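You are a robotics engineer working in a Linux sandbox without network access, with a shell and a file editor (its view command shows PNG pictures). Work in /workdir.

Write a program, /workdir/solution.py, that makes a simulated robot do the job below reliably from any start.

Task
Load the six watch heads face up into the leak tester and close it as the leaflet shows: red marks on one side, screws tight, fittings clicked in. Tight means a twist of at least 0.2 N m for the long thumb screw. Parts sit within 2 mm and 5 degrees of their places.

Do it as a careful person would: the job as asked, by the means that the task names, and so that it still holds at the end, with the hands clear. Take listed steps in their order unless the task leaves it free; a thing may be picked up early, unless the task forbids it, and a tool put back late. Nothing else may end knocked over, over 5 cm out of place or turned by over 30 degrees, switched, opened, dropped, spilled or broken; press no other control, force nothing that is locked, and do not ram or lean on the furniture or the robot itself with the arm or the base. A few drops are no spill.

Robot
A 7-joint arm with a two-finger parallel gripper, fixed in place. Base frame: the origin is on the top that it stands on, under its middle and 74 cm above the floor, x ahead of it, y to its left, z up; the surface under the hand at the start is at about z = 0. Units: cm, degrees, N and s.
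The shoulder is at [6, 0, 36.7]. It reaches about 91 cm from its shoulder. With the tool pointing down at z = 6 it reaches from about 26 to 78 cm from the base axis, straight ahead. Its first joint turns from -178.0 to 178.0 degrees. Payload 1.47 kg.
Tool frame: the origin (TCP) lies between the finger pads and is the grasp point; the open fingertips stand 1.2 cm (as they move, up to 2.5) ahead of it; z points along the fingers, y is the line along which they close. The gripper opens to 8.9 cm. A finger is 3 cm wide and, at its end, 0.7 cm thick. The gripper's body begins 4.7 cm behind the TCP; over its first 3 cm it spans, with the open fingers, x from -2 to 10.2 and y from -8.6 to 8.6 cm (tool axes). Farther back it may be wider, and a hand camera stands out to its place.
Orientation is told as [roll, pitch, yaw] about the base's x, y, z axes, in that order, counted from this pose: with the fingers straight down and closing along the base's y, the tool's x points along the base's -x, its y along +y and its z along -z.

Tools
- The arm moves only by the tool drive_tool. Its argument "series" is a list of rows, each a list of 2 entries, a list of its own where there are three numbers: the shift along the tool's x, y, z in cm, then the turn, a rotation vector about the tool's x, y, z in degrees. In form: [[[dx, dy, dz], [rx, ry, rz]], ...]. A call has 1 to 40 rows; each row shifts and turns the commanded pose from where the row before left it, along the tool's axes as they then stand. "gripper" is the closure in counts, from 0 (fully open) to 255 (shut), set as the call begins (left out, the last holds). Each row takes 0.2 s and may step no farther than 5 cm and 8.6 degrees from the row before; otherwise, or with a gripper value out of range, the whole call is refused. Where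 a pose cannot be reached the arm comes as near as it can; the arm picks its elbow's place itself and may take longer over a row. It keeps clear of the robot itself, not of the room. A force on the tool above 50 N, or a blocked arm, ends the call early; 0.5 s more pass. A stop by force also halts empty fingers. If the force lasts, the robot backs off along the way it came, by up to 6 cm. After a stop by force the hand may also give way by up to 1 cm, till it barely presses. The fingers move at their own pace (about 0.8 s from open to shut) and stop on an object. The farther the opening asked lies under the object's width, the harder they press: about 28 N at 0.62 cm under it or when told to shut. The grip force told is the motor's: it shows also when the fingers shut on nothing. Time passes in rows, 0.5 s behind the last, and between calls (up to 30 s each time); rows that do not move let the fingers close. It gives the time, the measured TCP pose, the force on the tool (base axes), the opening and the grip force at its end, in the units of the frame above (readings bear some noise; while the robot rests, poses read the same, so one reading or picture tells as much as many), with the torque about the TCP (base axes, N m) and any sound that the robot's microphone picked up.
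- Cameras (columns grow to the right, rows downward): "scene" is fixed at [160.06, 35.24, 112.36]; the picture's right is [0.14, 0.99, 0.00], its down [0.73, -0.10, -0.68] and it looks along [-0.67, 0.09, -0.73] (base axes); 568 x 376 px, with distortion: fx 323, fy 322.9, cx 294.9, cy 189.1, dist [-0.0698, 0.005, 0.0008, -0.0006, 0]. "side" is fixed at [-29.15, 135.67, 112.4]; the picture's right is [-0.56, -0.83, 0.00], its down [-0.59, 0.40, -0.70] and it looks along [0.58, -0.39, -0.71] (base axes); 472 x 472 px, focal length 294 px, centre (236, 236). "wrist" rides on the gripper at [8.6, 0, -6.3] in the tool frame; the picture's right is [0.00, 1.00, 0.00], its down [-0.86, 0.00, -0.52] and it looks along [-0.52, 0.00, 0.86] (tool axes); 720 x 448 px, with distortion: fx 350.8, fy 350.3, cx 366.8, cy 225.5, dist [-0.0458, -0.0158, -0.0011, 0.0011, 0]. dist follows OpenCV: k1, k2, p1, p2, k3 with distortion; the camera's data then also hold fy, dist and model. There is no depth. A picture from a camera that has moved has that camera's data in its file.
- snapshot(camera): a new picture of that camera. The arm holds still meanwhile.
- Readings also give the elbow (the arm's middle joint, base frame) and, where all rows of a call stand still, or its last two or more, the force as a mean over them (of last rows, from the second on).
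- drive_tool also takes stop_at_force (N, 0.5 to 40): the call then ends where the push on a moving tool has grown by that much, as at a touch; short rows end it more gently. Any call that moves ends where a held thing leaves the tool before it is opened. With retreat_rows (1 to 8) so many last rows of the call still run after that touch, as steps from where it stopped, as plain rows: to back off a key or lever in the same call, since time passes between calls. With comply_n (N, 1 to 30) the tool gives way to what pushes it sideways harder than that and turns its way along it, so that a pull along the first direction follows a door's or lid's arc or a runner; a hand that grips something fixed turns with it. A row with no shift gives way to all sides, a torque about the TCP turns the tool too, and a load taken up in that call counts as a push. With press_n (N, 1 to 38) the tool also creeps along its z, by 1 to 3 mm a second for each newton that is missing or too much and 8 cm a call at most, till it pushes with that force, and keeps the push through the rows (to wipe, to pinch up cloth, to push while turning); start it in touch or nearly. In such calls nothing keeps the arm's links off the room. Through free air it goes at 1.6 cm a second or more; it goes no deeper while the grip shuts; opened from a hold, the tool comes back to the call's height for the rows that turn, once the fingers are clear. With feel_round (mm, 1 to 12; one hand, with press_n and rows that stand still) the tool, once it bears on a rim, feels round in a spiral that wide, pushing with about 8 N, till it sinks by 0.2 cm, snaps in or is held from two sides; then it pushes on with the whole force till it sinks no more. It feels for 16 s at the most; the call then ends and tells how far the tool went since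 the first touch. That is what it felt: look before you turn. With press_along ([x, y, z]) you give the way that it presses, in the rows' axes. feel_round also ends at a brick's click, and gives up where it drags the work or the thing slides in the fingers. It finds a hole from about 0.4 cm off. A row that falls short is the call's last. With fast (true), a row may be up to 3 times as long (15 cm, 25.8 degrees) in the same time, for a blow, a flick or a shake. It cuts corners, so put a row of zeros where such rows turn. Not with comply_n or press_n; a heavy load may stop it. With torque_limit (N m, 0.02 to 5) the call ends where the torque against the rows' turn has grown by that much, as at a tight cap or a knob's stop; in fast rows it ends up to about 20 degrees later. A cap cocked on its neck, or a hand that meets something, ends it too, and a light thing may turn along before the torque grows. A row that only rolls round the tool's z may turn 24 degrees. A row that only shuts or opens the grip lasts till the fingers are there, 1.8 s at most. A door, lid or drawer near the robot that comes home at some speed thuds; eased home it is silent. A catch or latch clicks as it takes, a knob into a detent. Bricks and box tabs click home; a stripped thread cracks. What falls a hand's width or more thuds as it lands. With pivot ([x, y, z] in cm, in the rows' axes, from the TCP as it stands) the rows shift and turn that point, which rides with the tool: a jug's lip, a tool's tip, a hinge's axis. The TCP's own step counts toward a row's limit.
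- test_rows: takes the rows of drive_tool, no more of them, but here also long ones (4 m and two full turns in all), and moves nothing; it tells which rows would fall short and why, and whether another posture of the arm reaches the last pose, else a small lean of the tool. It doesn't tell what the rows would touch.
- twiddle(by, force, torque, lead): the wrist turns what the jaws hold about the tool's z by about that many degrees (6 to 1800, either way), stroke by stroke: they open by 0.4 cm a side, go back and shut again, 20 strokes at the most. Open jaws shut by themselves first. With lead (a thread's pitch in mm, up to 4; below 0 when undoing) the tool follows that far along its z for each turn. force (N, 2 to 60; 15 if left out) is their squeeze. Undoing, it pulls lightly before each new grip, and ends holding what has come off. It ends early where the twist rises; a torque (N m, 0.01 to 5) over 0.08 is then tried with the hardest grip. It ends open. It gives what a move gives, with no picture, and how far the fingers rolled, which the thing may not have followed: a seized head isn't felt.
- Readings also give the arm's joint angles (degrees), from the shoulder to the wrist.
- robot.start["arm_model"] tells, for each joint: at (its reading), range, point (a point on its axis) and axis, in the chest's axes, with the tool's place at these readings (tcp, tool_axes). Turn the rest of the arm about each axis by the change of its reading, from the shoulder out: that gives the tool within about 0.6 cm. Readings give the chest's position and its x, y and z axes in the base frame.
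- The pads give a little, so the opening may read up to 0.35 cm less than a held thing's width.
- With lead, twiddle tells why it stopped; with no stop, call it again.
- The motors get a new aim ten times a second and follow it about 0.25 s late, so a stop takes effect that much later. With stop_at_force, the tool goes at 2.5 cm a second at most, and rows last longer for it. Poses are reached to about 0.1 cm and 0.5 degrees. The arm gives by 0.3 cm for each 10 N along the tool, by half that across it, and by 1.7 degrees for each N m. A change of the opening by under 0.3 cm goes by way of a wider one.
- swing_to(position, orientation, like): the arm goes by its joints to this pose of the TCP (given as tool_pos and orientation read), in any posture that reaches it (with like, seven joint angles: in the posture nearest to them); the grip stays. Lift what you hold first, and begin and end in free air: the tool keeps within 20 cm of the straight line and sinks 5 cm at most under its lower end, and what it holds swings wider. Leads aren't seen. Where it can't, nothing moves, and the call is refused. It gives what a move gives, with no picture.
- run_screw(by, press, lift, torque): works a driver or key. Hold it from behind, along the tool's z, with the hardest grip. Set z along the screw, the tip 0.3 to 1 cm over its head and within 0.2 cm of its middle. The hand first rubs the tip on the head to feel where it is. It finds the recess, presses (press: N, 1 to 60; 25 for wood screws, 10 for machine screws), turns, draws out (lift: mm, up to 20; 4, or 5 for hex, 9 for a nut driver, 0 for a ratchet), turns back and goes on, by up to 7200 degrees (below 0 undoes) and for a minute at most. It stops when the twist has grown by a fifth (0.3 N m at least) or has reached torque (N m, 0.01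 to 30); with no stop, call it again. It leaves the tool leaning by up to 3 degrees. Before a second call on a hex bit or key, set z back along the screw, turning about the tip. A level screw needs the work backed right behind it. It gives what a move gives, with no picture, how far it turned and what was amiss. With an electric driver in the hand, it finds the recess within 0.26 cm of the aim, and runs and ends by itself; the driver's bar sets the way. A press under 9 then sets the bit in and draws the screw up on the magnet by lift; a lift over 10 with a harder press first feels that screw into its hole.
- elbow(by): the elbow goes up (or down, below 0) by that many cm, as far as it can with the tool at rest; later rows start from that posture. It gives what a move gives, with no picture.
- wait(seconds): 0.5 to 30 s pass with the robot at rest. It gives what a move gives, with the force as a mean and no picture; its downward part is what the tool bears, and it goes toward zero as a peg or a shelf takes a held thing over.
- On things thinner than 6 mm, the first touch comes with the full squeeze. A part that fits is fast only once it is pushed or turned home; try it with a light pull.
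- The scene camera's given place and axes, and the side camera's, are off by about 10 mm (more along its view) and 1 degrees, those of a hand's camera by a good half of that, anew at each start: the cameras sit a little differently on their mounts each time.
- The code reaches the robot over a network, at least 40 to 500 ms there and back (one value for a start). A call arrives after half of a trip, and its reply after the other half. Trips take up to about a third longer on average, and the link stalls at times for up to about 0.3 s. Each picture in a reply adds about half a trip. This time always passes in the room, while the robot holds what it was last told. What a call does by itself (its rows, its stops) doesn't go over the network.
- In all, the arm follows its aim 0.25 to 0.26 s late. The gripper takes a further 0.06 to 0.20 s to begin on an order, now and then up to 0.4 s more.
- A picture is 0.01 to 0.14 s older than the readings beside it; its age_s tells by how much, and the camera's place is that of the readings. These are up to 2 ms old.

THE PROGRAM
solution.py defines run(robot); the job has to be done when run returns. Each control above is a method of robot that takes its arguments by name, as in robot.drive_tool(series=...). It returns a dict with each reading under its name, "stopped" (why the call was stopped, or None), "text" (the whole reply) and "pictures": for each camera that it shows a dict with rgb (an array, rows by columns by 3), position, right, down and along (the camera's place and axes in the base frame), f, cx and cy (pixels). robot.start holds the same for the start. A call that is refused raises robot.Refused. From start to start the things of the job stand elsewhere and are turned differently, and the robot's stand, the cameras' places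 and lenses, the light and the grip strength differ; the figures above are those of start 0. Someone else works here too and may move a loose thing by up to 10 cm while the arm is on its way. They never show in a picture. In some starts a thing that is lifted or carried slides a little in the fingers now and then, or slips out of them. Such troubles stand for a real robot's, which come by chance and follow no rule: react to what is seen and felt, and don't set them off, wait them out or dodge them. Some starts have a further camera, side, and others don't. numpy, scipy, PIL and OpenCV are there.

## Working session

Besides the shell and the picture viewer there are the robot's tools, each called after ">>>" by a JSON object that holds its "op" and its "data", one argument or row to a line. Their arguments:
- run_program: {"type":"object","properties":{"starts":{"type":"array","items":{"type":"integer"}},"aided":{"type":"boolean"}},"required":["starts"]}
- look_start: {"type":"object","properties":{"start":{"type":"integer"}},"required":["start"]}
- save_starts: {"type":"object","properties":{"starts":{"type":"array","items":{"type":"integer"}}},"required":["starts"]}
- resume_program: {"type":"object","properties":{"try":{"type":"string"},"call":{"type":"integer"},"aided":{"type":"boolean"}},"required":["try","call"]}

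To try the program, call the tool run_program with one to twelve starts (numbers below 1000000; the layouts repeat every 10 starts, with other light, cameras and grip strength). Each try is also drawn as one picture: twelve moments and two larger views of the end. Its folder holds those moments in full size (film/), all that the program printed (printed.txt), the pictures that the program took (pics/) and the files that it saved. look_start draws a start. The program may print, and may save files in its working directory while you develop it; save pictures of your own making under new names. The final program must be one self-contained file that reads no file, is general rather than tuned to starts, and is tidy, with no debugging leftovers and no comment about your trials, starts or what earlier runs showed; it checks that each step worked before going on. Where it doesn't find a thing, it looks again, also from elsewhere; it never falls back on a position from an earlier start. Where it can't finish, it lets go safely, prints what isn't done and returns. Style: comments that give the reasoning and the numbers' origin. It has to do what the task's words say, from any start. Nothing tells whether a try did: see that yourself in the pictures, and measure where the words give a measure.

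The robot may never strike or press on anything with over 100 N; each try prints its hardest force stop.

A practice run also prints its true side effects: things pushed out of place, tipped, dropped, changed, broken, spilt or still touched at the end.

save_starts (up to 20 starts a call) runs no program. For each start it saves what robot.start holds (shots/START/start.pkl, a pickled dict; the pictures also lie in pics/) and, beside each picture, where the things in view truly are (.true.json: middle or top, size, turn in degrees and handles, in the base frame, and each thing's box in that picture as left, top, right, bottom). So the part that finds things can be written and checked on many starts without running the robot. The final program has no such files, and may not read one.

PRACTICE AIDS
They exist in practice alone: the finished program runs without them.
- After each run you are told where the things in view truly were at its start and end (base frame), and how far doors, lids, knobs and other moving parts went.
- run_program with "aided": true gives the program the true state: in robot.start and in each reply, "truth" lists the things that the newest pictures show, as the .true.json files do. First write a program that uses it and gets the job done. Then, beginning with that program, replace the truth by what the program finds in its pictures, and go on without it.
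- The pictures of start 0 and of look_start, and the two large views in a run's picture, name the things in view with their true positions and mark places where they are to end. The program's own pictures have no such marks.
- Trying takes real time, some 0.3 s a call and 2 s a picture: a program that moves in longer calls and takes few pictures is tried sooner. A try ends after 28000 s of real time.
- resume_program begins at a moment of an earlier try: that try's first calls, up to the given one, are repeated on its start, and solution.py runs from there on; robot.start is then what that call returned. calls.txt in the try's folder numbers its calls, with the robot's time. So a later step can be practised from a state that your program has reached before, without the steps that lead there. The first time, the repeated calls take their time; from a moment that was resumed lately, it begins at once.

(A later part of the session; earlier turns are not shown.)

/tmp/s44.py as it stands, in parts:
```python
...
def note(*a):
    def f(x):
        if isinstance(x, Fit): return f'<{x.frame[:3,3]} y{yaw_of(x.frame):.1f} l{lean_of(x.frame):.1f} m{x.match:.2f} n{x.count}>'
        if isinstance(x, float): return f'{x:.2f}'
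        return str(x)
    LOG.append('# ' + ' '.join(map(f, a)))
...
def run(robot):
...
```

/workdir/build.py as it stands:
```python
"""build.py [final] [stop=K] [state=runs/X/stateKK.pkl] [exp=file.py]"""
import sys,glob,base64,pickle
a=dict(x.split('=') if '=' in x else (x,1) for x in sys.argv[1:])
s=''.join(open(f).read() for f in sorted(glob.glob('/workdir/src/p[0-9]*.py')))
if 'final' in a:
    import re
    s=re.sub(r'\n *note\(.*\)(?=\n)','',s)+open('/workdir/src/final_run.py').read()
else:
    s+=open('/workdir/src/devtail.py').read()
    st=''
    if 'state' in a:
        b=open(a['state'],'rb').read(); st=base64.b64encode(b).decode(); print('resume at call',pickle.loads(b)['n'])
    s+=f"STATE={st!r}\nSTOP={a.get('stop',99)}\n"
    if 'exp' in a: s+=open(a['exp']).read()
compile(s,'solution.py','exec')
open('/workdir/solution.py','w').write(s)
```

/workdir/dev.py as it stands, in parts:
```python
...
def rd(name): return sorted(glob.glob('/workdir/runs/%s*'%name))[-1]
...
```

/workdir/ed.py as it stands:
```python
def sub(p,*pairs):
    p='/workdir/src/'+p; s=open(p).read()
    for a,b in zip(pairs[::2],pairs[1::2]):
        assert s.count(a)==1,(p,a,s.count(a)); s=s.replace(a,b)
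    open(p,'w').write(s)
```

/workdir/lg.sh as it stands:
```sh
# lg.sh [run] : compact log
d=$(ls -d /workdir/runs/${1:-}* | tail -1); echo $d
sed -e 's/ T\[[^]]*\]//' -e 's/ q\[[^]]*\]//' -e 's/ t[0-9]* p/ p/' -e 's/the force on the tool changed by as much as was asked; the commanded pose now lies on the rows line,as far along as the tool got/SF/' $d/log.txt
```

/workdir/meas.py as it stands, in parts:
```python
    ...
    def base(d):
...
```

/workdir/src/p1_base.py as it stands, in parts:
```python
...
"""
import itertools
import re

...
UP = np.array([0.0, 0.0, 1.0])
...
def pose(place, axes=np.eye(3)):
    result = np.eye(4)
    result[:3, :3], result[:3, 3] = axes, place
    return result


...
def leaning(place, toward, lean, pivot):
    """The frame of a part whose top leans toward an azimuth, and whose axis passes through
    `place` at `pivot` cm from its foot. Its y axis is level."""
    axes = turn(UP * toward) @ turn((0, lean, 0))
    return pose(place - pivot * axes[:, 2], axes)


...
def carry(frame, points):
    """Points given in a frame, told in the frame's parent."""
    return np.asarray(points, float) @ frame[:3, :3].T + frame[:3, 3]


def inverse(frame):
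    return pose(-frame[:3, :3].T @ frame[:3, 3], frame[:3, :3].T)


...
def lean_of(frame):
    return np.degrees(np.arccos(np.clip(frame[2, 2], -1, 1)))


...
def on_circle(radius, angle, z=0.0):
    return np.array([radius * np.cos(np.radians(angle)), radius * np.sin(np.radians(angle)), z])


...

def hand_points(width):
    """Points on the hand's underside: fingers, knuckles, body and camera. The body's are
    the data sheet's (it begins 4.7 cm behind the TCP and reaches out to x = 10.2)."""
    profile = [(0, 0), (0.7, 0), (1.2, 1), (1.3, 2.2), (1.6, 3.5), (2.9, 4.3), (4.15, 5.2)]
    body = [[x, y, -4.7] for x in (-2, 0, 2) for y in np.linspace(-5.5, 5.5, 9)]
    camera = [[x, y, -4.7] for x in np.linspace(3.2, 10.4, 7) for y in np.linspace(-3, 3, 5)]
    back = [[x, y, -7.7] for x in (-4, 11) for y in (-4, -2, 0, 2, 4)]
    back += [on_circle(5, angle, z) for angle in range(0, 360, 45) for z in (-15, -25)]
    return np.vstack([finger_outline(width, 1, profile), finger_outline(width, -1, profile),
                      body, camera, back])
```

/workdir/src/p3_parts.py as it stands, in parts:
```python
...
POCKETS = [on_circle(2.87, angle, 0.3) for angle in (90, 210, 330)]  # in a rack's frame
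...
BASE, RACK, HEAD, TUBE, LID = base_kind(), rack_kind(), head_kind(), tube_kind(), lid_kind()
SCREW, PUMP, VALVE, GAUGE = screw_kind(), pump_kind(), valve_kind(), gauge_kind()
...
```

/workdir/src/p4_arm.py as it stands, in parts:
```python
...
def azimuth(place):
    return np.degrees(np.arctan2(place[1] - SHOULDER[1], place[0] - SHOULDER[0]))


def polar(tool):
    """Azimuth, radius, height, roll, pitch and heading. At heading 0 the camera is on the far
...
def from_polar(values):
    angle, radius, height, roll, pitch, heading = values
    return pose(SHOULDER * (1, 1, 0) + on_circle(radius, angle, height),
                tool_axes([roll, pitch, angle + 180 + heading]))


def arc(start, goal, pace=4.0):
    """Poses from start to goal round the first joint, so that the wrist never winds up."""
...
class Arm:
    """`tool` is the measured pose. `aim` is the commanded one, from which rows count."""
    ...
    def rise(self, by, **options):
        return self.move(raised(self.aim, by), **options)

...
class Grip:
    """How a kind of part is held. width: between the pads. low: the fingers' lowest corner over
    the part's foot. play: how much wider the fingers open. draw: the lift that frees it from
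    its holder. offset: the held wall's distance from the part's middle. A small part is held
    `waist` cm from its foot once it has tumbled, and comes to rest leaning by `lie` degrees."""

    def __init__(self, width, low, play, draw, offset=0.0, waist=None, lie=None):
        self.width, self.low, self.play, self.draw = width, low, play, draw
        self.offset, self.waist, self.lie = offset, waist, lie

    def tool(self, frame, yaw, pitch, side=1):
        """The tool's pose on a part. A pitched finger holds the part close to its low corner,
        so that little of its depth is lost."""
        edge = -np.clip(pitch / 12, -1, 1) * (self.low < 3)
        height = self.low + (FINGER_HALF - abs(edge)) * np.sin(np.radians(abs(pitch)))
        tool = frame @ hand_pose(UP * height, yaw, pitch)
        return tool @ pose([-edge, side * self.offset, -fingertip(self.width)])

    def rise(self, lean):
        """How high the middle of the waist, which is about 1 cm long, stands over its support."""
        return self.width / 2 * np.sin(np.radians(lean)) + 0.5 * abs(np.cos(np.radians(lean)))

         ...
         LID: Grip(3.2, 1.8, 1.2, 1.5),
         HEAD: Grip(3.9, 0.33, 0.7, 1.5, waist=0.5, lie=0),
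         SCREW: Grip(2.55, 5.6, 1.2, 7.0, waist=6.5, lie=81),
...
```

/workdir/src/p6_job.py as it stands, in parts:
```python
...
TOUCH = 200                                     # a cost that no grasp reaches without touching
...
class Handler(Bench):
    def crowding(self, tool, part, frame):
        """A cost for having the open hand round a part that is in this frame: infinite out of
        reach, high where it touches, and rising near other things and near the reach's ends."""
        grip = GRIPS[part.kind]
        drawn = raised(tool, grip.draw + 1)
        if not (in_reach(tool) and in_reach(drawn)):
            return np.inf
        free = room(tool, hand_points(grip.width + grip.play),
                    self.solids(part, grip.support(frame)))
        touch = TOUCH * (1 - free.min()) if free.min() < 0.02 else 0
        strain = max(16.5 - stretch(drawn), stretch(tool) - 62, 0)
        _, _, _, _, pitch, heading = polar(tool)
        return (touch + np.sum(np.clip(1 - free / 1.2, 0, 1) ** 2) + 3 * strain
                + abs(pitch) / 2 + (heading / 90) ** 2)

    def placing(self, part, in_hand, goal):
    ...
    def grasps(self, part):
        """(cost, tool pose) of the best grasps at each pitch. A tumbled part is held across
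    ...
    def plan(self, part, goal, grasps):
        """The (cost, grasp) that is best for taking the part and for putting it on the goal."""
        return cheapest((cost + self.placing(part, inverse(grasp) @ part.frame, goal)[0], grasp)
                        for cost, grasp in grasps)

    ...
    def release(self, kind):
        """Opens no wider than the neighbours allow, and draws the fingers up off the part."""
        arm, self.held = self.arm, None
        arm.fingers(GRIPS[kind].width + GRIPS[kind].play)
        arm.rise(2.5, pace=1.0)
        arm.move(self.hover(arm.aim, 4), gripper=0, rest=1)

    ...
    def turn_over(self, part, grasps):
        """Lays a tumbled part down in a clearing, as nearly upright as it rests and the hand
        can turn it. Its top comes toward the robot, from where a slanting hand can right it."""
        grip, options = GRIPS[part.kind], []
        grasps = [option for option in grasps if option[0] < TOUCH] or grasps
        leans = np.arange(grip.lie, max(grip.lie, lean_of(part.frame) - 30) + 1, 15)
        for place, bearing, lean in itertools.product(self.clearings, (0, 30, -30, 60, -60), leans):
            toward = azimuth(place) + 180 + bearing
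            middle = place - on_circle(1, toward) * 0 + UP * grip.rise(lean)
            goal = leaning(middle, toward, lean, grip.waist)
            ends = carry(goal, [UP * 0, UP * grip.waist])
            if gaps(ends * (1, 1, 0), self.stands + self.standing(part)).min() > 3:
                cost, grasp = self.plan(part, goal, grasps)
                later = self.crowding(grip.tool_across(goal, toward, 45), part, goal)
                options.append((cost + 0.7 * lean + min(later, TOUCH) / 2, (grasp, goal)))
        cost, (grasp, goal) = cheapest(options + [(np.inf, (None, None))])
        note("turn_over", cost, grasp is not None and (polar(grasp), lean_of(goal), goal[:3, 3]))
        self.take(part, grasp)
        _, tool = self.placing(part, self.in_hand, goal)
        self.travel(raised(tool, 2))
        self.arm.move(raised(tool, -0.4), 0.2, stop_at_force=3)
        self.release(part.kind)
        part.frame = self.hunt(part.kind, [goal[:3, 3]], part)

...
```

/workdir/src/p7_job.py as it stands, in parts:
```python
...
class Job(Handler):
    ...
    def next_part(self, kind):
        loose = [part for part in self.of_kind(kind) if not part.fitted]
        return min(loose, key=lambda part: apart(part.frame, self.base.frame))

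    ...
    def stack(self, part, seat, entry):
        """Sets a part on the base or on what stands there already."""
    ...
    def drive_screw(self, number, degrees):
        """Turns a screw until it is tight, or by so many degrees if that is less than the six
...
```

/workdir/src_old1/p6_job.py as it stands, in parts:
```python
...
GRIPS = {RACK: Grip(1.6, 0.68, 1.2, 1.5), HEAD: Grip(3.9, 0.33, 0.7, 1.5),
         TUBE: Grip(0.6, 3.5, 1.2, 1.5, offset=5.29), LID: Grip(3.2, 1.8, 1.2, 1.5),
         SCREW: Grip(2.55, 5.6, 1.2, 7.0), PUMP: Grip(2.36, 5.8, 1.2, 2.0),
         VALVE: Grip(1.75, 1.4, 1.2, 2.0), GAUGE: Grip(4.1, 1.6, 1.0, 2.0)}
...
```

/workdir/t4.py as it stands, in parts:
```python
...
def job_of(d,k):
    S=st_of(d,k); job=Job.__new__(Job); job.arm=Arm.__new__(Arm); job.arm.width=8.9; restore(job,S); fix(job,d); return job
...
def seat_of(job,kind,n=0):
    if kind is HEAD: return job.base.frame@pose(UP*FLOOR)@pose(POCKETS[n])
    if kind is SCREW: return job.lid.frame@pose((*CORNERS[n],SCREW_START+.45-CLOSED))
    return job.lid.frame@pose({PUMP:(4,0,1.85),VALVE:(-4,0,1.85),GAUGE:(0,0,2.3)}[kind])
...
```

```bash
cd /workdir && kill -- -$(cat /tmp/bash_jobs.1000/cf4fbd49e5e9/pid) 2>/dev/null; python3 - <<'E'
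from ed import sub
sub('p1_base.py','import itertools\n','import functools\nimport itertools\n','def hand_points(width):','@functools.lru_cache()\ndef hand_points(width):')
sub('p6_job.py','''                + abs(pitch) / 2 + (heading / 90) ** 2)
''','''                + abs(pitch) / 2 + max(abs(pitch) - 40, 0) ** 2 / 20 + (heading / 90) ** 2)
''','''            middle = place - on_circle(1, toward) * 0 + UP * grip.rise(lean)
            goal = leaning(middle, toward, lean, grip.waist)
''','''            goal = leaning(place + UP * grip.rise(lean), toward, lean, grip.waist)
''','''                options.append((cost + 0.7 * lean + min(later, TOUCH) / 2, (grasp, goal)))
''','''                inland = carry(inverse(self.base.frame), place)[1]      # round parts roll
                options.append((cost + 0.7 * lean + min(later, TOUCH) / 2 - inland / 2,
                                (grasp, goal)))
''')
E
cat > t5.py <<'E'
__name__='x'
exec(open('t4.py').read())
import cProfile,pstats
job=job_of(rd('023_start40'),6); part=job.next_part(SCREW); g=GRIPS[SCREW]
place=job.clearings[1]; part.frame=leaning(place+UP*g.rise(g.lie),azimuth(place)+180,g.lie,g.waist)
def f():
    gr=job.grasps(part); return job.plan(part,seat_of(job,SCREW),gr)
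cProfile.run('f()','p.out'); pstats.Stats('p.out').sort_stats('cumtime').print_stats(14)
E
python3 t5.py | tail -22 | cut -c1-130; nproc
```

```text
         307229 function calls (306954 primitive calls) in 1.243 seconds

   Ordered by: cumulative time
   List reduced from 175 to 14 due to restriction <14>

   ncalls  tottime  percall  cumtime  percall filename:lineno(function)
        1    0.000    0.000    1.242    1.242 {built-in method builtins.exec}
        1    0.000    0.000    1.242    1.242 <string>:1(<module>)
        1    0.000    0.000    1.242    1.242 /workdir/t5.py:6(f)
      882    0.016    0.000    1.019    0.001 <string>:1219(crowding)
1809/1584    0.003    0.000    0.887    0.001 {built-in method builtins.min}
        1    0.000    0.000    0.886    0.886 <string>:1266(plan)
     43/1    0.000    0.000    0.886    0.886 <string>:1214(cheapest)
       43    0.001    0.000    0.886    0.021 <string>:1268(<genexpr>)
       42    0.013    0.000    0.884    0.021 <string>:1234(placing)
      798    0.005    0.000    0.797    0.001 <string>:1239(<genexpr>)
     1128    0.029    0.000    0.571    0.001 <string>:747(in_reach)
     1374    0.024    0.000    0.465    0.000 <string>:703(polar)
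     1374    0.131    0.000    0.393    0.000 <string>:111(orientation_of)
        1    0.007    0.007    0.356    0.356 <string>:1242(grasps)


2
```

```bash
cd /workdir && python3 - <<'E'
from ed import sub
sub('p4_arm.py','waist=0.5, lie=0)','waist=0.5, lie=30)',"and comes to rest leaning by `lie` degrees.","and is laid down leaning by `lie` degrees.")
sub('p6_job.py','''        leans = np.arange(grip.lie, max(grip.lie, lean_of(part.frame) - 30) + 1, 15)
''','''        now = lean_of(part.frame)
        leans = [lean for lean in range(grip.lie, 141, 10) if now - 105 < lean < now - 30]
''','''(0, 30, -30, 60, -60), leans):''','''(0, 30, -30, 60, -60),
                                                      leans or [grip.lie]):''','0.7 * lean','2 * lean')
E
cat > drop.py <<'E'
# practice harness: each small part is let fall once on its way; a failed part is skipped
import random, os
PLAN = globals().get('PLAN', (0, 1, 2, 4, 5, 6, 7, 8, 9, 10))
DROPPED = globals().get('DROPPED', (HEAD, SCREW, PUMP, VALVE, GAUGE))
FLIP = globals().get('FLIP', 0.5)
_follow, _bring, _install, _steps = Arm.follow, Job.bring, Job.install, Job.steps
RNG = random.Random()
def follow(self, poses, rest=0, **o):
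    kind = self.__dict__.pop('doom', None)
    if kind is None or len(poses) < 3: return _follow(self, poses, rest, **o)
    k = RNG.randrange(1, len(poses) - 1)
    _follow(self, poses[:k])
    if kind is HEAD and RNG.random() < FLIP:
        t = polar(self.aim); t[2] = max(t[2] + 4, 11); t[4] = 55 if t[1] > 35 else -40
        _follow(self, arc(self.aim, from_polar(t))); poses = poses[:k] + [self.aim]
    note('DROP', kind.name, self.tool[:3, 3])
    _follow(self, poses[k:k + 3], gripper=int((9 - GRIPS[kind].width - 1) / 0.0357))
    return _follow(self, poses[k + 3:], rest=3, gripper=255)
def bring(self, goal, entry, holder):
    if self.held.kind in DROPPED and not getattr(self.held, 'dropped', False):
        self.held.dropped = True; self.arm.doom = self.held.kind
    return _bring(self, goal, entry, holder)
def install(self, part, holder, seat, insert):
    try:
        _install(self, part, holder, seat, insert); note('OK', part.kind.name)
    except Trouble as t:
        note('FAIL', part.kind.name, t, traceback.format_exc()[-300:].replace('\n', ' '))
        if self.held: self.release(part.kind)
        part.fitted = True; part.frame = pose((100, 100, 0))
    return part
def steps(self):
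    S = _steps(self)
    def guard(k):
        def go():
            if k not in PLAN: return
            try: S[k][1]()
            except Trouble as t: note('FAIL step', k, t)
        return go
    return [(n, guard(k)) for k, (n, _) in enumerate(S)]
def tighten(self):
    for n in (0, 1, 2, 3):
        if self.screws[n].frame[0, 3] < 99 and n < 2: self.drive_screw(n, 2900)
def load_rack(self, level):
    rack = self.stack(self.next_part(RACK), pose(UP * level), 0.7)
    seats = [inverse(self.base.frame) @ rack.frame @ pose(pocket) for pocket in POCKETS]
    for seat in seats: self.stack(self.next_part(HEAD), seat, 0.3)
Arm.follow, Job.bring, Job.install, Job.steps, Job.tighten, Job.load_rack = follow, bring, install, steps, tighten, load_rack
E
python3 build.py exp=drop.py
```

```text
(no output)
```

>>> {"op": "run_program", "data": {
  "starts": [50,51],
  "aided": true
}}

```text
start 50: the program ran to its end; ended at 3384 s after 1320 calls; force stops 7, the hardest at 50 N; side effects: none; picture: runs/026_start50/film.png
truly, at the start (base frame, cm): round watch rack middle [86.5, 3.1, 1.8], turned 178.0 degrees; round watch rack middle [72.1, 3.6, 1.8], turned 178.0 degrees; clear chamber tube middle [70.5, -10.9, 3.1], turned 178.0 degrees; blue chamber lid middle [86.1, -11.5, 2.2], turned 178.0 degrees; sealed watch head middle [35.6, 5.9, 1.5], turned -109.0 degrees; sealed watch head middle [28.1, 5.8, 1.5], turned -86.0 degrees; sealed watch head middle [20.6, 5.7, 1.5], turned -63.0 degrees; sealed watch head middle [35.7, -1.1, 1.5], turned -40.0 degrees; sealed watch head middle [28.2, -1.2, 1.5], turned -17.0 degrees; sealed watch head middle [20.7, -1.3, 1.5], turned 6.0 degrees; long thumb screw middle [36.7, -15.8, 4.4],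 turned -179.0 degrees; long thumb screw middle [31.1, -15.9, 4.4], turned -179.0 degrees; long thumb screw middle [25.5, -16.0, 4.4], turned -179.0 degrees; long thumb screw middle [19.9, -16.0, 4.4], turned -179.0 degrees; pressure gauge middle [28.3, -8.9, 2.4], turned -179.0 degrees; red bleed valve middle [35.8, -8.8, 2.3], turned -179.0 degrees
truly, at the end (base frame, cm): round watch rack middle [86.5, 3.1, 1.8], turned 178.0 degrees; round watch rack middle [51.0, -9.0, 2.4], turned 180.0 degrees; clear chamber tube middle [50.9, -9.0, 3.7], turned 168.0 degrees; blue chamber lid middle [50.8, -9.0, 7.7], turned -178.0 degrees; sealed watch head middle [51.0, -11.9, 2.0], turned -27.0 degrees; sealed watch head middle [27.2, 7.4, 1.5], turned -86.0 degrees; sealed watch head middle [19.7, 7.2, 1.5], turned -63.0 degrees; sealed watch head middle [48.4, -7.6, 2.0], turned -94.0 degrees; sealed watch head middle [53.4, -7.6, 2.0], turned 13.0 degrees; sealed watch head middle [19.9, 0.2, 1.5], turned 6.0 degrees; long thumb screw middle [45.6, -14.4, 5.1], turned 96.0 degrees; long thumb screw middle [56.1, -3.3, 6.4], turned -102.0 degrees; long thumb screw middle [39.5, -3.1, 1.1], turned -60.0 degrees; long thumb screw middle [65.4, -7.1, 1.1], turned 88.0 degrees; pressure gauge middle [50.6, -9.1, 10.0], turned -145.0 degrees; red bleed valve middle [70.7, -9.5, 1.5], turned 142.0 degrees
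ALL DONE 45

start 51: the program ran to its end; ended at 2755 s after 1104 calls; force stops 0; side effects: lt head3 on the floor; picture: runs/026_start51/film.png
truly, at the start (base frame, cm): round watch rack middle [-1.4, -47.3, 1.8], turned -6.0 degrees; round watch rack middle [12.9, -48.7, 1.8], turned -6.0 degrees; clear chamber tube middle [15.4, -34.3, 3.1], turned -6.0 degrees; blue chamber lid middle [-0.1, -32.8, 2.2], turned -6.0 degrees; sealed watch head middle [51.6, -51.1, 1.5], turned 67.0 degrees; sealed watch head middle [59.1, -51.5, 1.5], turned 90.0 degrees; sealed watch head middle [66.6, -51.8, 1.5], turned 113.0 degrees; sealed watch head middle [51.9, -44.1, 1.5], turned 136.0 degrees; sealed watch head middle [59.4, -44.5, 1.5], turned 159.0 degrees; sealed watch head middle [66.9, -44.8, 1.5], turned -178.0 degrees; long thumb screw middle [51.8, -29.4, 4.4], turned -3.0 degrees; long thumb screw middle [57.4, -29.6, 4.4], turned -3.0 degrees; long thumb screw middle [63.0, -29.9, 4.4], turned -3.0 degrees; long thumb screw middle [68.6, -30.2, 4.4], turned -3.0 degrees; pressure gauge middle [59.8, -36.8, 2.4], turned -3.0 degrees; red bleed valve middle [52.3, -36.4, 2.3], turned -3.0 degrees
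truly, at the end (base frame, cm): round watch rack middle [-1.4, -47.3, 1.8], turned -6.0 degrees; round watch rack middle [34.0, -36.0, 2.4], turned 0.0 degrees; clear chamber tube middle [34.0, -36.0, 3.7], turned 16.0 degrees; blue chamber lid middle [33.9, -35.9, 7.2], turned 0.0 degrees; sealed watch head middle [36.5, -37.6, 2.0], turned 101.0 degrees; sealed watch head middle [59.1, -51.4, 1.5], turned 90.0 degrees; sealed watch head middle [66.6, -51.8, 1.5], turned 113.0 degrees; sealed watch head middle [53.1, -79.7, -73.5], turned -157.0 degrees; sealed watch head middle [67.0, -44.8, 1.5], turned -177.0 degrees; long thumb screw middle [31.2, -46.3, 3.6], turned 169.0 degrees; long thumb screw middle [48.1, -39.5, 1.2], turned 102.0 degrees; long thumb screw middle [39.4, -41.4, 5.8], turned 105.0 degrees; long thumb screw middle [28.6, -30.6, 5.8], turned -179.0 degrees; pressure gauge middle [33.9, -35.9, 9.5], turned 81.0 degrees; red bleed valve middle [29.9, -35.9, 8.9], turned -41.0 degrees; black hand pump middle [37.9, -35.9, 11.4], turned -92.0 degrees
ALL DONE 41
```

```bash
cd /workdir; cat > ev.sh <<'E'
# ev.sh run : events of a drop test
sh /workdir/lg.sh $1 | awk '/^[0-9]+ /{n=$1} /^# (DROP|OK|FAIL|LOST|turn_over|tumbled|plan|closer|hunt|UNTW|===)/{print n, $0} /passed its limit|blocked|drive.*OOR|leant/{print}' | sed -e 's/array(//g' -e 's/  */ /g' -e 's/np.float64//g' | cut -c1-${2:-230}
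E
sh ev.sh 026_start50 | head -150
```

```text
 # === STEP 0 finding the tester call 0
21 # === STEP 1 finding the parts call 21
31 # === STEP 2 the lower rack and its three heads call 31
31 # plan watch rack 4.15 [ 3.14 66.18 3.78 0. 0. -5.42]
47 # OK watch rack
47 # plan watch head 5.90 [-2.25 29.66 3.78 0. 0. 2.25]
56 # DROP watch head [45.24 -5.65 8.11]
58 # LOST watch head
67 # hunt watch head [48.44 -7.59 0. ] <[45.18 -6.36 1.71] y-0.8 l15.0 m0.96 n297> <[45.18 -6.36 1.71] y-0.8 l15.0 m0.96 n297> <[45.19 -6.36 1.73] y151.7 l15.3 m0.96 n293>
72 # closer <[45.21 -6.37 1.73] y-0.9 l15.8 m0.98 n290>
72 # plan watch head 8.19 [-8.89 39.01 4.36 15.8 0.9 68.98]
90 # OK watch head
90 # plan watch head 6.15 [11.14 30.14 3.78 0. 0. -1.14]
98 # DROP watch head [43.23 -0.3 8.34]
100 # LOST watch head
107 # hunt watch head [ 50.93 -11.89 0. ] <[44.01 4.42 0.02] y-0.0 l0.6 m0.99 n299> <[44.01 4.42 0.02] y0.0 l0.6 m0.99 n299> <[44.01 4.42 0.02] y-0.0 l0.6 m0.99 n299>
112 # closer <[43.96 4.38 0. ] y-0.0 l1.2 m1.00 n283>
112 # plan watch head 10.39 [ 6.61 38.21 2.73 0. 0. 3.38]
118 # LOST watch head
126 # hunt watch head [43.92 4.39 0. ] <[50.59 6.73 -0.01] y-143.0 l2.3 m1.00 n281> <[50.55 6.73 -0.02] y-0.0 l1.8 m1.00 n280> <[50.55 6.73 -0.02] y-0.0 l1.8 m1.00 n280>
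132 # closer <[50.56 6.71 0.09] y-142.9 l0.9 m1.00 n284>
132 # plan watch head 11.22 [ 8.57 45.06 2.81 0. 0. -81.51]
151 # OK watch head
151 # plan watch head 8.91 [-3.2 22.17 3.78 0. 0. 3.2 ]
159 # DROP watch head [49.72 -6.5 8.3 ]
161 # LOST watch head
168 # hunt watch head [53.46 -7.57 0. ] <[53.51 -7.56 1.5 ] y143.5 l0.6 m0.99 n284> <[53.51 -7.57 1.5 ] y135.9 l0.9 m0.98 n284> <[53.5 -7.55 1.49] y-115.4 l0.3 m0.98 n283>
174 # closer <[53.57 -7.57 1.62] y143.6 l1.9 m0.96 n284>
174 # plan watch head 10.03 [-9.01 48.08 4.34 1.59 0.99 42.58]
191 # OK watch head
191 # === STEP 3 the upper rack and its three heads call 191
191 # === STEP 4 the tube call 191
191 # plan chamber tube 0.00 [-14.24 65.58 6.57 0. 0. 4.24]
211 # OK chamber tube
211 # === STEP 5 the lid call 211
211 # plan lid 33.52 [-8.2 80.55 5.28 0. 30. -4.09]
229 # OK lid
229 # === STEP 6 putting in the screws call 229
229 # plan thumb screw 0.02 [-27.36 34.54 8.89 0. 0. -2.64]
237 # DROP thumb screw [ 42.62 -15.1 16.95]
239 # LOST thumb screw
246 # hunt thumb screw [ 45.55 -14.48 0. ] <[ 42.18 -15.22 6.49] y10.8 l70.9 m0.69 n231> <[ 42.17 -15.21 6.52] y10.7 l71.2 m0.68 n235> <[ 49.28 -27.95 1.62] y-5.3 l92.7 m0.59 n193>
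250 # tumbled <[ 42.16 -15.27 6.54] y11.3 l72.1 m0.70 n247>
250 # plan thumb screw 39.89 [-17.79 45.37 10.27 0. -35. 29.08]
270 # OK thumb screw
270 # plan thumb screw 0.02 [-32.43 29.7 8.89 0. 0. 2.43]
279 # DROP thumb screw [ 45.37 -11.81 20. ]
281 # LOST thumb screw
289 # hunt thumb screw [56.34 -3.6 0. ] <[53.42 -3.36 1.63] y79.3 l93.7 m0.81 n156> <[52.19 -1.58 -2.68] y62.7 l54.1 m0.61 n183> <[52.19 -1.58 -2.66] y62.7 l54.1 m0.60 n182>
294 # tumbled <[53.5 -3.39 1.91] y79.8 l94.1 m0.72 n180>
294 # plan thumb screw 70.75 [ 4.55 48.96 3.23 0. -35. 75.27]
316 # LOST thumb screw
325 # hunt thumb screw [56.34 -3.6 2.3 ] <[65.87 -5.82 7.7 ] y89.2 l172.0 m0.70 n144> <[66.08 -4.06 7.68] y-103.3 l172.2 m0.65 n140> <[ 33.26 -14.74 4.98] y-0.0 l8.9 m0.87 n30>
331 # tumbled <[65.5 -5.56 7.73] y60.7 l173.3 m0.67 n156>
331 # plan thumb screw 2482.00 [ -3.65 59.33 3.37 -0. 60. -55.61]
331 # turn_over 282.17 ([ -4.07, 59.78, 3.65, 0. , 45. , -65.19]), (111.0), [74.35, -6.25, 4.3 ]))
350 # hunt thumb screw [74.35 -6.25 4.3 ] <[74.4 -4.66 0.75] y-123.8 l77.9 m0.72 n280> <[74.5 -4.65 1.09] y-124.7 l82.5 m0.72 n272> <[74.49 -4.65 1.06] y-124.7 l82.3 m0.72 n272>
355 # tumbled <[74.41 -4.69 0.63] y-123.8 l77.6 m0.69 n279>
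355 # plan thumb screw 42.14 [-9.57 65.2 3.75 0. 40. 65.77]
405 # OK thumb screw
405 # plan thumb screw 0.02 [-39.4 25.17 8.89 0. 0. -0.6 ]
414 # DROP thumb screw [ 37.28 -11.25 16.71]
416 # LOST thumb screw
423 # hunt thumb screw [45.41 -3.68 0. ] <[33.35 -0.25 -4.4 ] y-20.0 l26.5 m0.71 n94> <[45.84 -9.33 0.48] y0.2 l9.3 m0.69 n98> <[33.12 -0.1 -4.28] y-21.0 l29.0 m0.70 n90>
427 # UNTWIST [22.9, 8.2, -0.2, 154.3, 126.2, -15.4, -69.4]
432 # tumbled <[33.53 -0.25 -4.59] y-21.8 l21.6 m0.39 n116>
437 # hunt thumb screw [ 37.43 -11.37 0. ] <[28.82 0.68 2.89] y-0.1 l8.7 m0.85 n60> <[28.49 0.76 2.7 ] y-0.2 l7.7 m0.84 n58> <[47.24 -8.42 0.41] y0.1 l6.2 m0.71 n93>
441 # closer <[28.62 0.88 2.71] y-0.3 l10.3 m0.08 n109>
446 # hunt thumb screw [ 25.52 -15.98 0. ] <[24.71 -1.45 2.61] y-0.2 l7.4 m0.83 n58> <[24.71 -1.37 2.57] y-0.1 l6.9 m0.83 n58> <[24.72 -1.43 2.61] y-0.1 l7.2 m0.83 n58>
450 # closer <[25.14 -1.41 2.85] y-0.3 l5.2 m0.10 n114>
455 # hunt thumb screw [25.93 -6.96 0. ] <[26.24 -7.76 4.27] y-0.6 l12.4 m0.57 n110> <[32.03 2.41 3.53] y-0.2 l9.3 m0.62 n63> <[26.15 -7.74 4.25] y-0.5 l11.7 m0.57 n111>
460 # closer <[25.92 -7.52 5.24] y-0.2 l9.0 m0.35 n110>
465 # hunt thumb screw [75.93 -7.03 0. ]
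469 # hunt thumb screw [50.93 -7. 0. ] <[31.86 -0.92 -3.66] y-5.9 l40.0 m0.80 n80> <[32.2 -0.89 -3.97] y-6.6 l36.3 m0.83 n69> <[ 42.24 -15.6 2.81] y20.0 l29.4 m1.00 n28>
473 # UNTWIST [17.0, 7.2, 6.2, 155.3, 124.8, -17.1, -66.8]
478 # tumbled <[32.25 -1.51 -3.9 ] y5.4 l32.6 m0.32 n151>
483 # hunt thumb screw [25.95 5.04 0. ] <[25.36 -3.05 -4.53] y34.6 l31.7 m0.52 n118> <[29.49 8.18 -0.18] y0.4 l10.0 m0.51 n107> <[29.69 8.31 -0.13] y0.6 l11.8 m0.51 n107>
488 # tumbled <[25.44 -1.9 -4.88] y12.1 l26.9 m0.39 n137>
493 # hunt thumb screw [75.95 4.97 0. ] <[ 48.75 -13.6 3.33] y-0.0 l3.6 m0.91 n23> <[ 51.11 -12.79 4.7 ] y-0.1 l4.7 m0.86 n21> <[ 55.73 -11.09 7.48] y-0.1 l6.2 m0.89 n19>
497 # closer <[ 48.28 -14.14 2.58] y-0.1 l5.0 m0.06 n85>
501 # hunt thumb screw [50.95 5. 0. ] <[32.54 6.32 -4.35] y-7.6 l31.6 m0.77 n92> <[32.32 -2.97 -3.64] y27.3 l40.0 m0.79 n81> <[32.35 5.14 -4.11] y10.7 l34.4 m0.78 n78>
506 # UNTWIST [129.8, 12.8, -95.4, 173.2, 37.0, -0.1, 20.6]
511 # tumbled <[32.55 6.28 -4.26] y-6.9 l29.1 m0.36 n133>
511 # FAIL thumb screw a thumb screw is nowhere to be seen part.frame, part.fitted = self.hunt(part.kind, lost.places, part), False ~~~~~~~~~^^^^^^^^^^^^^^^^^^^^^^^^^^^^^^ File "solution.py", line 1156, in hunt raise Trouble(f"a {
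511 # plan thumb screw 5.02 [-49.21 21.4 9.01 0. -5. -0.79]
520 # DROP thumb screw [ 49.29 -17.49 17.04]
522 # LOST thumb screw
530 # hunt thumb screw [ 56.16 -14.53 0. ] <[ 62.13 -14.91 0.38] y-68.2 l80.9 m0.57 n278> <[ 62.13 -14.91 0.39] y-68.2 l80.8 m0.57 n278> <[ 62.13 -14.93 0.55] y-68.3 l84.5 m0.56 n277>
536 # tumbled <[ 62.13 -14.91 0.37] y-67.9 l80.2 m0.60 n282>
536 # plan thumb screw 1102.82 [-19.96 62.48 3.39 0. -15. -47.98]
536 # turn_over 178.63 ([-19.6 , 62.14, 3.46, 0. , 0. , 131.67]), (81.0), [ 75.43, -15.02, 0.92]))
554 # hunt thumb screw [ 75.43 -15.02 0.92] <[ 75.36 -14.96 0.89] y140.5 l80.9 m0.70 n271> <[ 75.36 -14.96 0.92] y140.5 l81.1 m0.68 n270> <[ 75.37 -14.96 0.96] y140.5 l81.5 m0.67 n270>
559 # tumbled <[ 75.33 -14.94 0.89] y140.4 l81.6 m0.60 n272>
559 # plan thumb screw 44.81 [ -9.11 64.4 3.57 0. 40. -30.46]
617 drive {n1} p[57.8,-14.06,15.15] o[0.0,-51.0,-160.0] F[0.2,-0.5,-0.6] w2.54 OOR: row 1 (row 1: the arm is stretched; short by 0.4 cm and 0.0 degrees)
665 # FAIL thumb screw a screw does not go through the lid ~^^^^^^^^^^^^^^^^^^^^^^^^^^^^^^^^^^ File "solution.py", line 1473, in install insert(holder.frame @ seat) ~~~~~~^^^^^^^^^^^^^^^^^^^^^ File "solution.py", line 1548, in ins
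668 # === STEP 7 tightening the screws call 668
696 # FAIL step 7 the thumb screw keeps getting away
696 # === STEP 8 the pump call 696
697 # plan hand pump 16.37 [-31.59 16.9 5.9 0. -15. 1.59]
705 # DROP hand pump [ 27.36 -10.37 15.85]
707 # LOST hand pump
714 # hunt hand pump [46.21 -8.97 0. ] <[ 33.48 -14.77 1.53] y10.5 l88.9 m0.91 n162> <[ 33.49 -14.77 1.56] y10.5 l89.5 m0.91 n161> <[ 33.49 -14.77 1.55] y10.5 l89.4 m0.91 n161>
720 # tumbled <[ 33.44 -14.79 1.33] y10.3 l85.5 m0.76 n321>
720 # plan hand pump 513.03 [-24.2 34.36 3.62 0. -5. 34.5 ]
720 # turn_over inf ([-25.17, 33.74, 3.67, 0. , 40. , 45.48]), (88.0), [58.77, 5.35, 0.88]))
722 # UNTWIST [-114.9, 49.0, 57.8, 141.6, -176.5, -6.1, 87.2]
728 drive {n1} p[36.89,-14.51,8.06] o[0.2,40.3,-159.2] F[1.2,0.3,1.0] w3.5 stops so far: 1,the hardest at 50 N | stopped in row 1: the force on the tool passed its limit at 50 N (the readings are from after the stop); the commande
729 # LOST hand pump
732 # UNTWIST [-24.0, -0.1, -13.6, 160.1, 95.7, 33.5, -148.2]
739 # hunt hand pump [ 33.47 -14.81 1.33] <[ 33.38 -14.68 1.63] y10.2 l92.0 m0.76 n331> <[ 33.31 -14.66 1.42] y9.7 l89.2 m0.72 n339> <[ 33.29 -14.65 1.32] y9.6 l87.9 m0.72 n339>
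745 # tumbled <[ 33.3 -14.63 1.23] y9.3 l84.8 m0.76 n322>
745 # plan hand pump 404.93 [-24.47 33.91 3.57 0. 5. 33.82]
745 # turn_over 424.99 ([-24.64, 33.76, 3.55, 0. , 10. , 33.98]), (88.0), [72.9 , -8. , 1.48]))
750 drive {n1} p[36.88,-14.16,8.97] o[0.0,9.9,-170.4] F[-1.1,-1.0,2.4] w3.48 stops so far: 2,the hardest at 50 N | stopped in row 1: the force on the tool passed its limit at 50 N (the readings are from after the stop); the comman
751 # LOST hand pump
760 # hunt hand pump [ 33.31 -14.68 1.23] <[ 33.4 -14.69 1.76] y10.2 l92.3 m0.75 n337> <[ 33.39 -14.69 1.73] y10.2 l91.6 m0.74 n333> <[ 33.29 -14.65 1.33] y9.4 l86.2 m0.71 n332>
766 # tumbled <[ 33.3 -14.63 1.17] y9.3 l84.2 m0.76 n324>
766 # plan hand pump 429.63 [-24.48 33.91 3.55 0. 5. 33.8 ]
766 # turn_over 454.80 ([ -24.31, 34.05, 3.56, 0. , 0. , -146.37]), (88.0), [ 73.41, -13.35, 1.48]))
771 drive {n1} p[37.1,-14.14,8.75] o[-0.3,0.1,8.8] F[-0.2,-0.3,1.5] w3.52 stops so far: 3,the hardest at 50 N | stopped in row 1: the force on the tool passed its limit at 50 N (the readings are from after the stop); the commanded
772 # LOST hand pump
781 # hunt hand pump [ 33.25 -14.67 1.17] <[ 33.39 -14.68 1.73] y10.3 l92.3 m0.73 n335> <[ 33.35 -14.67 1.57] y9.9 l89.9 m0.70 n338> <[ 33.35 -14.67 1.57] y9.9 l89.9 m0.70 n338>
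786 # tumbled <[ 33.33 -14.64 1.31] y9.6 l85.9 m0.73 n321>
786 # plan hand pump 710.74 [-23.92 34.4 3.56 0. -15. 33.51]
786 # turn_over 474.12 ([ -24.27, 34.08, 3.59, 0. , 0. , -146.14]), (88.0), [ 73.41, -13.35, 1.48]))
790 drive {n1} p[37.19,-14.04,8.69] o[-0.2,0.0,9.1] F[0.9,1.6,3.2] w3.99 stops so far: 4,the hardest at 50 N | stopped in row 1: the force on the tool passed its limit at 50 N (the readings are from after the stop); the commanded 
791 # LOST hand pump
799 # hunt hand pump [ 33.5 -14.68 1.31] <[ 33.32 -14.67 1.56] y9.9 l89.9 m0.74 n339> <[ 33.32 -14.67 1.56] y9.9 l89.9 m0.74 n339> <[ 33.36 -14.69 1.7 ] y10.3 l92.2 m0.74 n335>
805 # tumbled <[ 33.28 -14.61 1.19] y9.1 l84.1 m0.75 n327>
805 # plan hand pump 489.82 [-24.47 33.88 3.57 0. 5. 33.58]
805 # turn_over 502.80 ([-24.52, 33.75, 3.6 , 0. , 20. , 23.62]), (88.0), [ 71.8 , -14.48, 1.48]))
807 # UNTWIST [-80.3, 20.4, 36.5, 146.5, -136.1, -3.3, 91.1]
814 drive {n1} p[36.76,-14.02,9.09] o[-0.1,19.9,179.1] F[-1.3,0.6,4.3] w3.56 stops so far: 5,the hardest at 50 N | stopped in row 1: the force on the tool passed its limit at 50 N (the readings are from after the stop); the comman
815 # LOST hand pump
823 # hunt hand pump [ 33.33 -14.65 1.19] <[ 33.39 -14.69 1.69] y10.2 l91.7 m0.73 n334> <[ 33.35 -14.67 1.54] y9.8 l89.4 m0.73 n338> <[ 33.35 -14.67 1.53] y9.8 l89.2 m0.72 n338>
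829 # tumbled <[ 33.33 -14.65 1.3 ] y9.7 l86.2 m0.74 n322>
829 # plan hand pump 732.30 [-23.93 34.38 3.53 0. -15. 33.61]
829 # turn_over 513.02 ([ -24.27, 34.08, 3.56, 0. , 0. , -146.04]), (88.0), [ 73.41, -13.35, 1.48]))
834 drive {n1} p[37.18,-14.02,8.71] o[-0.2,0.1,9.1] F[0.4,0.9,1.6] w3.94 stops so far: 6,the hardest at 50 N | stopped in row 1: the force on the tool passed its limit at 50 N (the readings are from after the stop); the commanded 
835 # LOST hand pump
844 # hunt hand pump [ 33.41 -14.66 1.3 ] <[ 33.35 -14.68 1.6 ] y9.8 l89.1 m0.72 n339> <[ 33.35 -14.67 1.54] y9.7 l88.1 m0.71 n337> <[ 33.35 -14.66 1.37] y9.4 l85.1 m0.71 n333>
850 # tumbled <[ 33.31 -14.63 1.25] y9.2 l85.1 m0.76 n329>
850 # plan hand pump 741.17 [-23.93 34.4 3.54 0. -15. 33.17]
850 # turn_over 539.84 ([-24.63, 33.77, 3.55, 0. , 10. , 33.86]), (88.0), [72.9 , -8. , 1.48]))
857 # LOST hand pump
867 # hunt hand pump [ 33.33 -14.68 1.25] <[ 32.79 -12.94 1.04] y8.5 l81.8 m0.74 n329> <[ 32.79 -12.94 1.04] y8.5 l81.9 m0.73 n329> <[ 32.79 -12.89 0.59] y7.9 l76.5 m0.56 n319>
873 # tumbled <[ 32.74 -12.99 1.15] y9.3 l84.5 m0.76 n327>
873 # plan hand pump 609.34 [-21.81 33.19 3.49 0. -10. 31.06]
873 # turn_over 579.60 ([-22.32, 32.76, 3.51, 0. , 5. , 41.57]), (88.0), [72.9 , -8. , 1.48]))
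```

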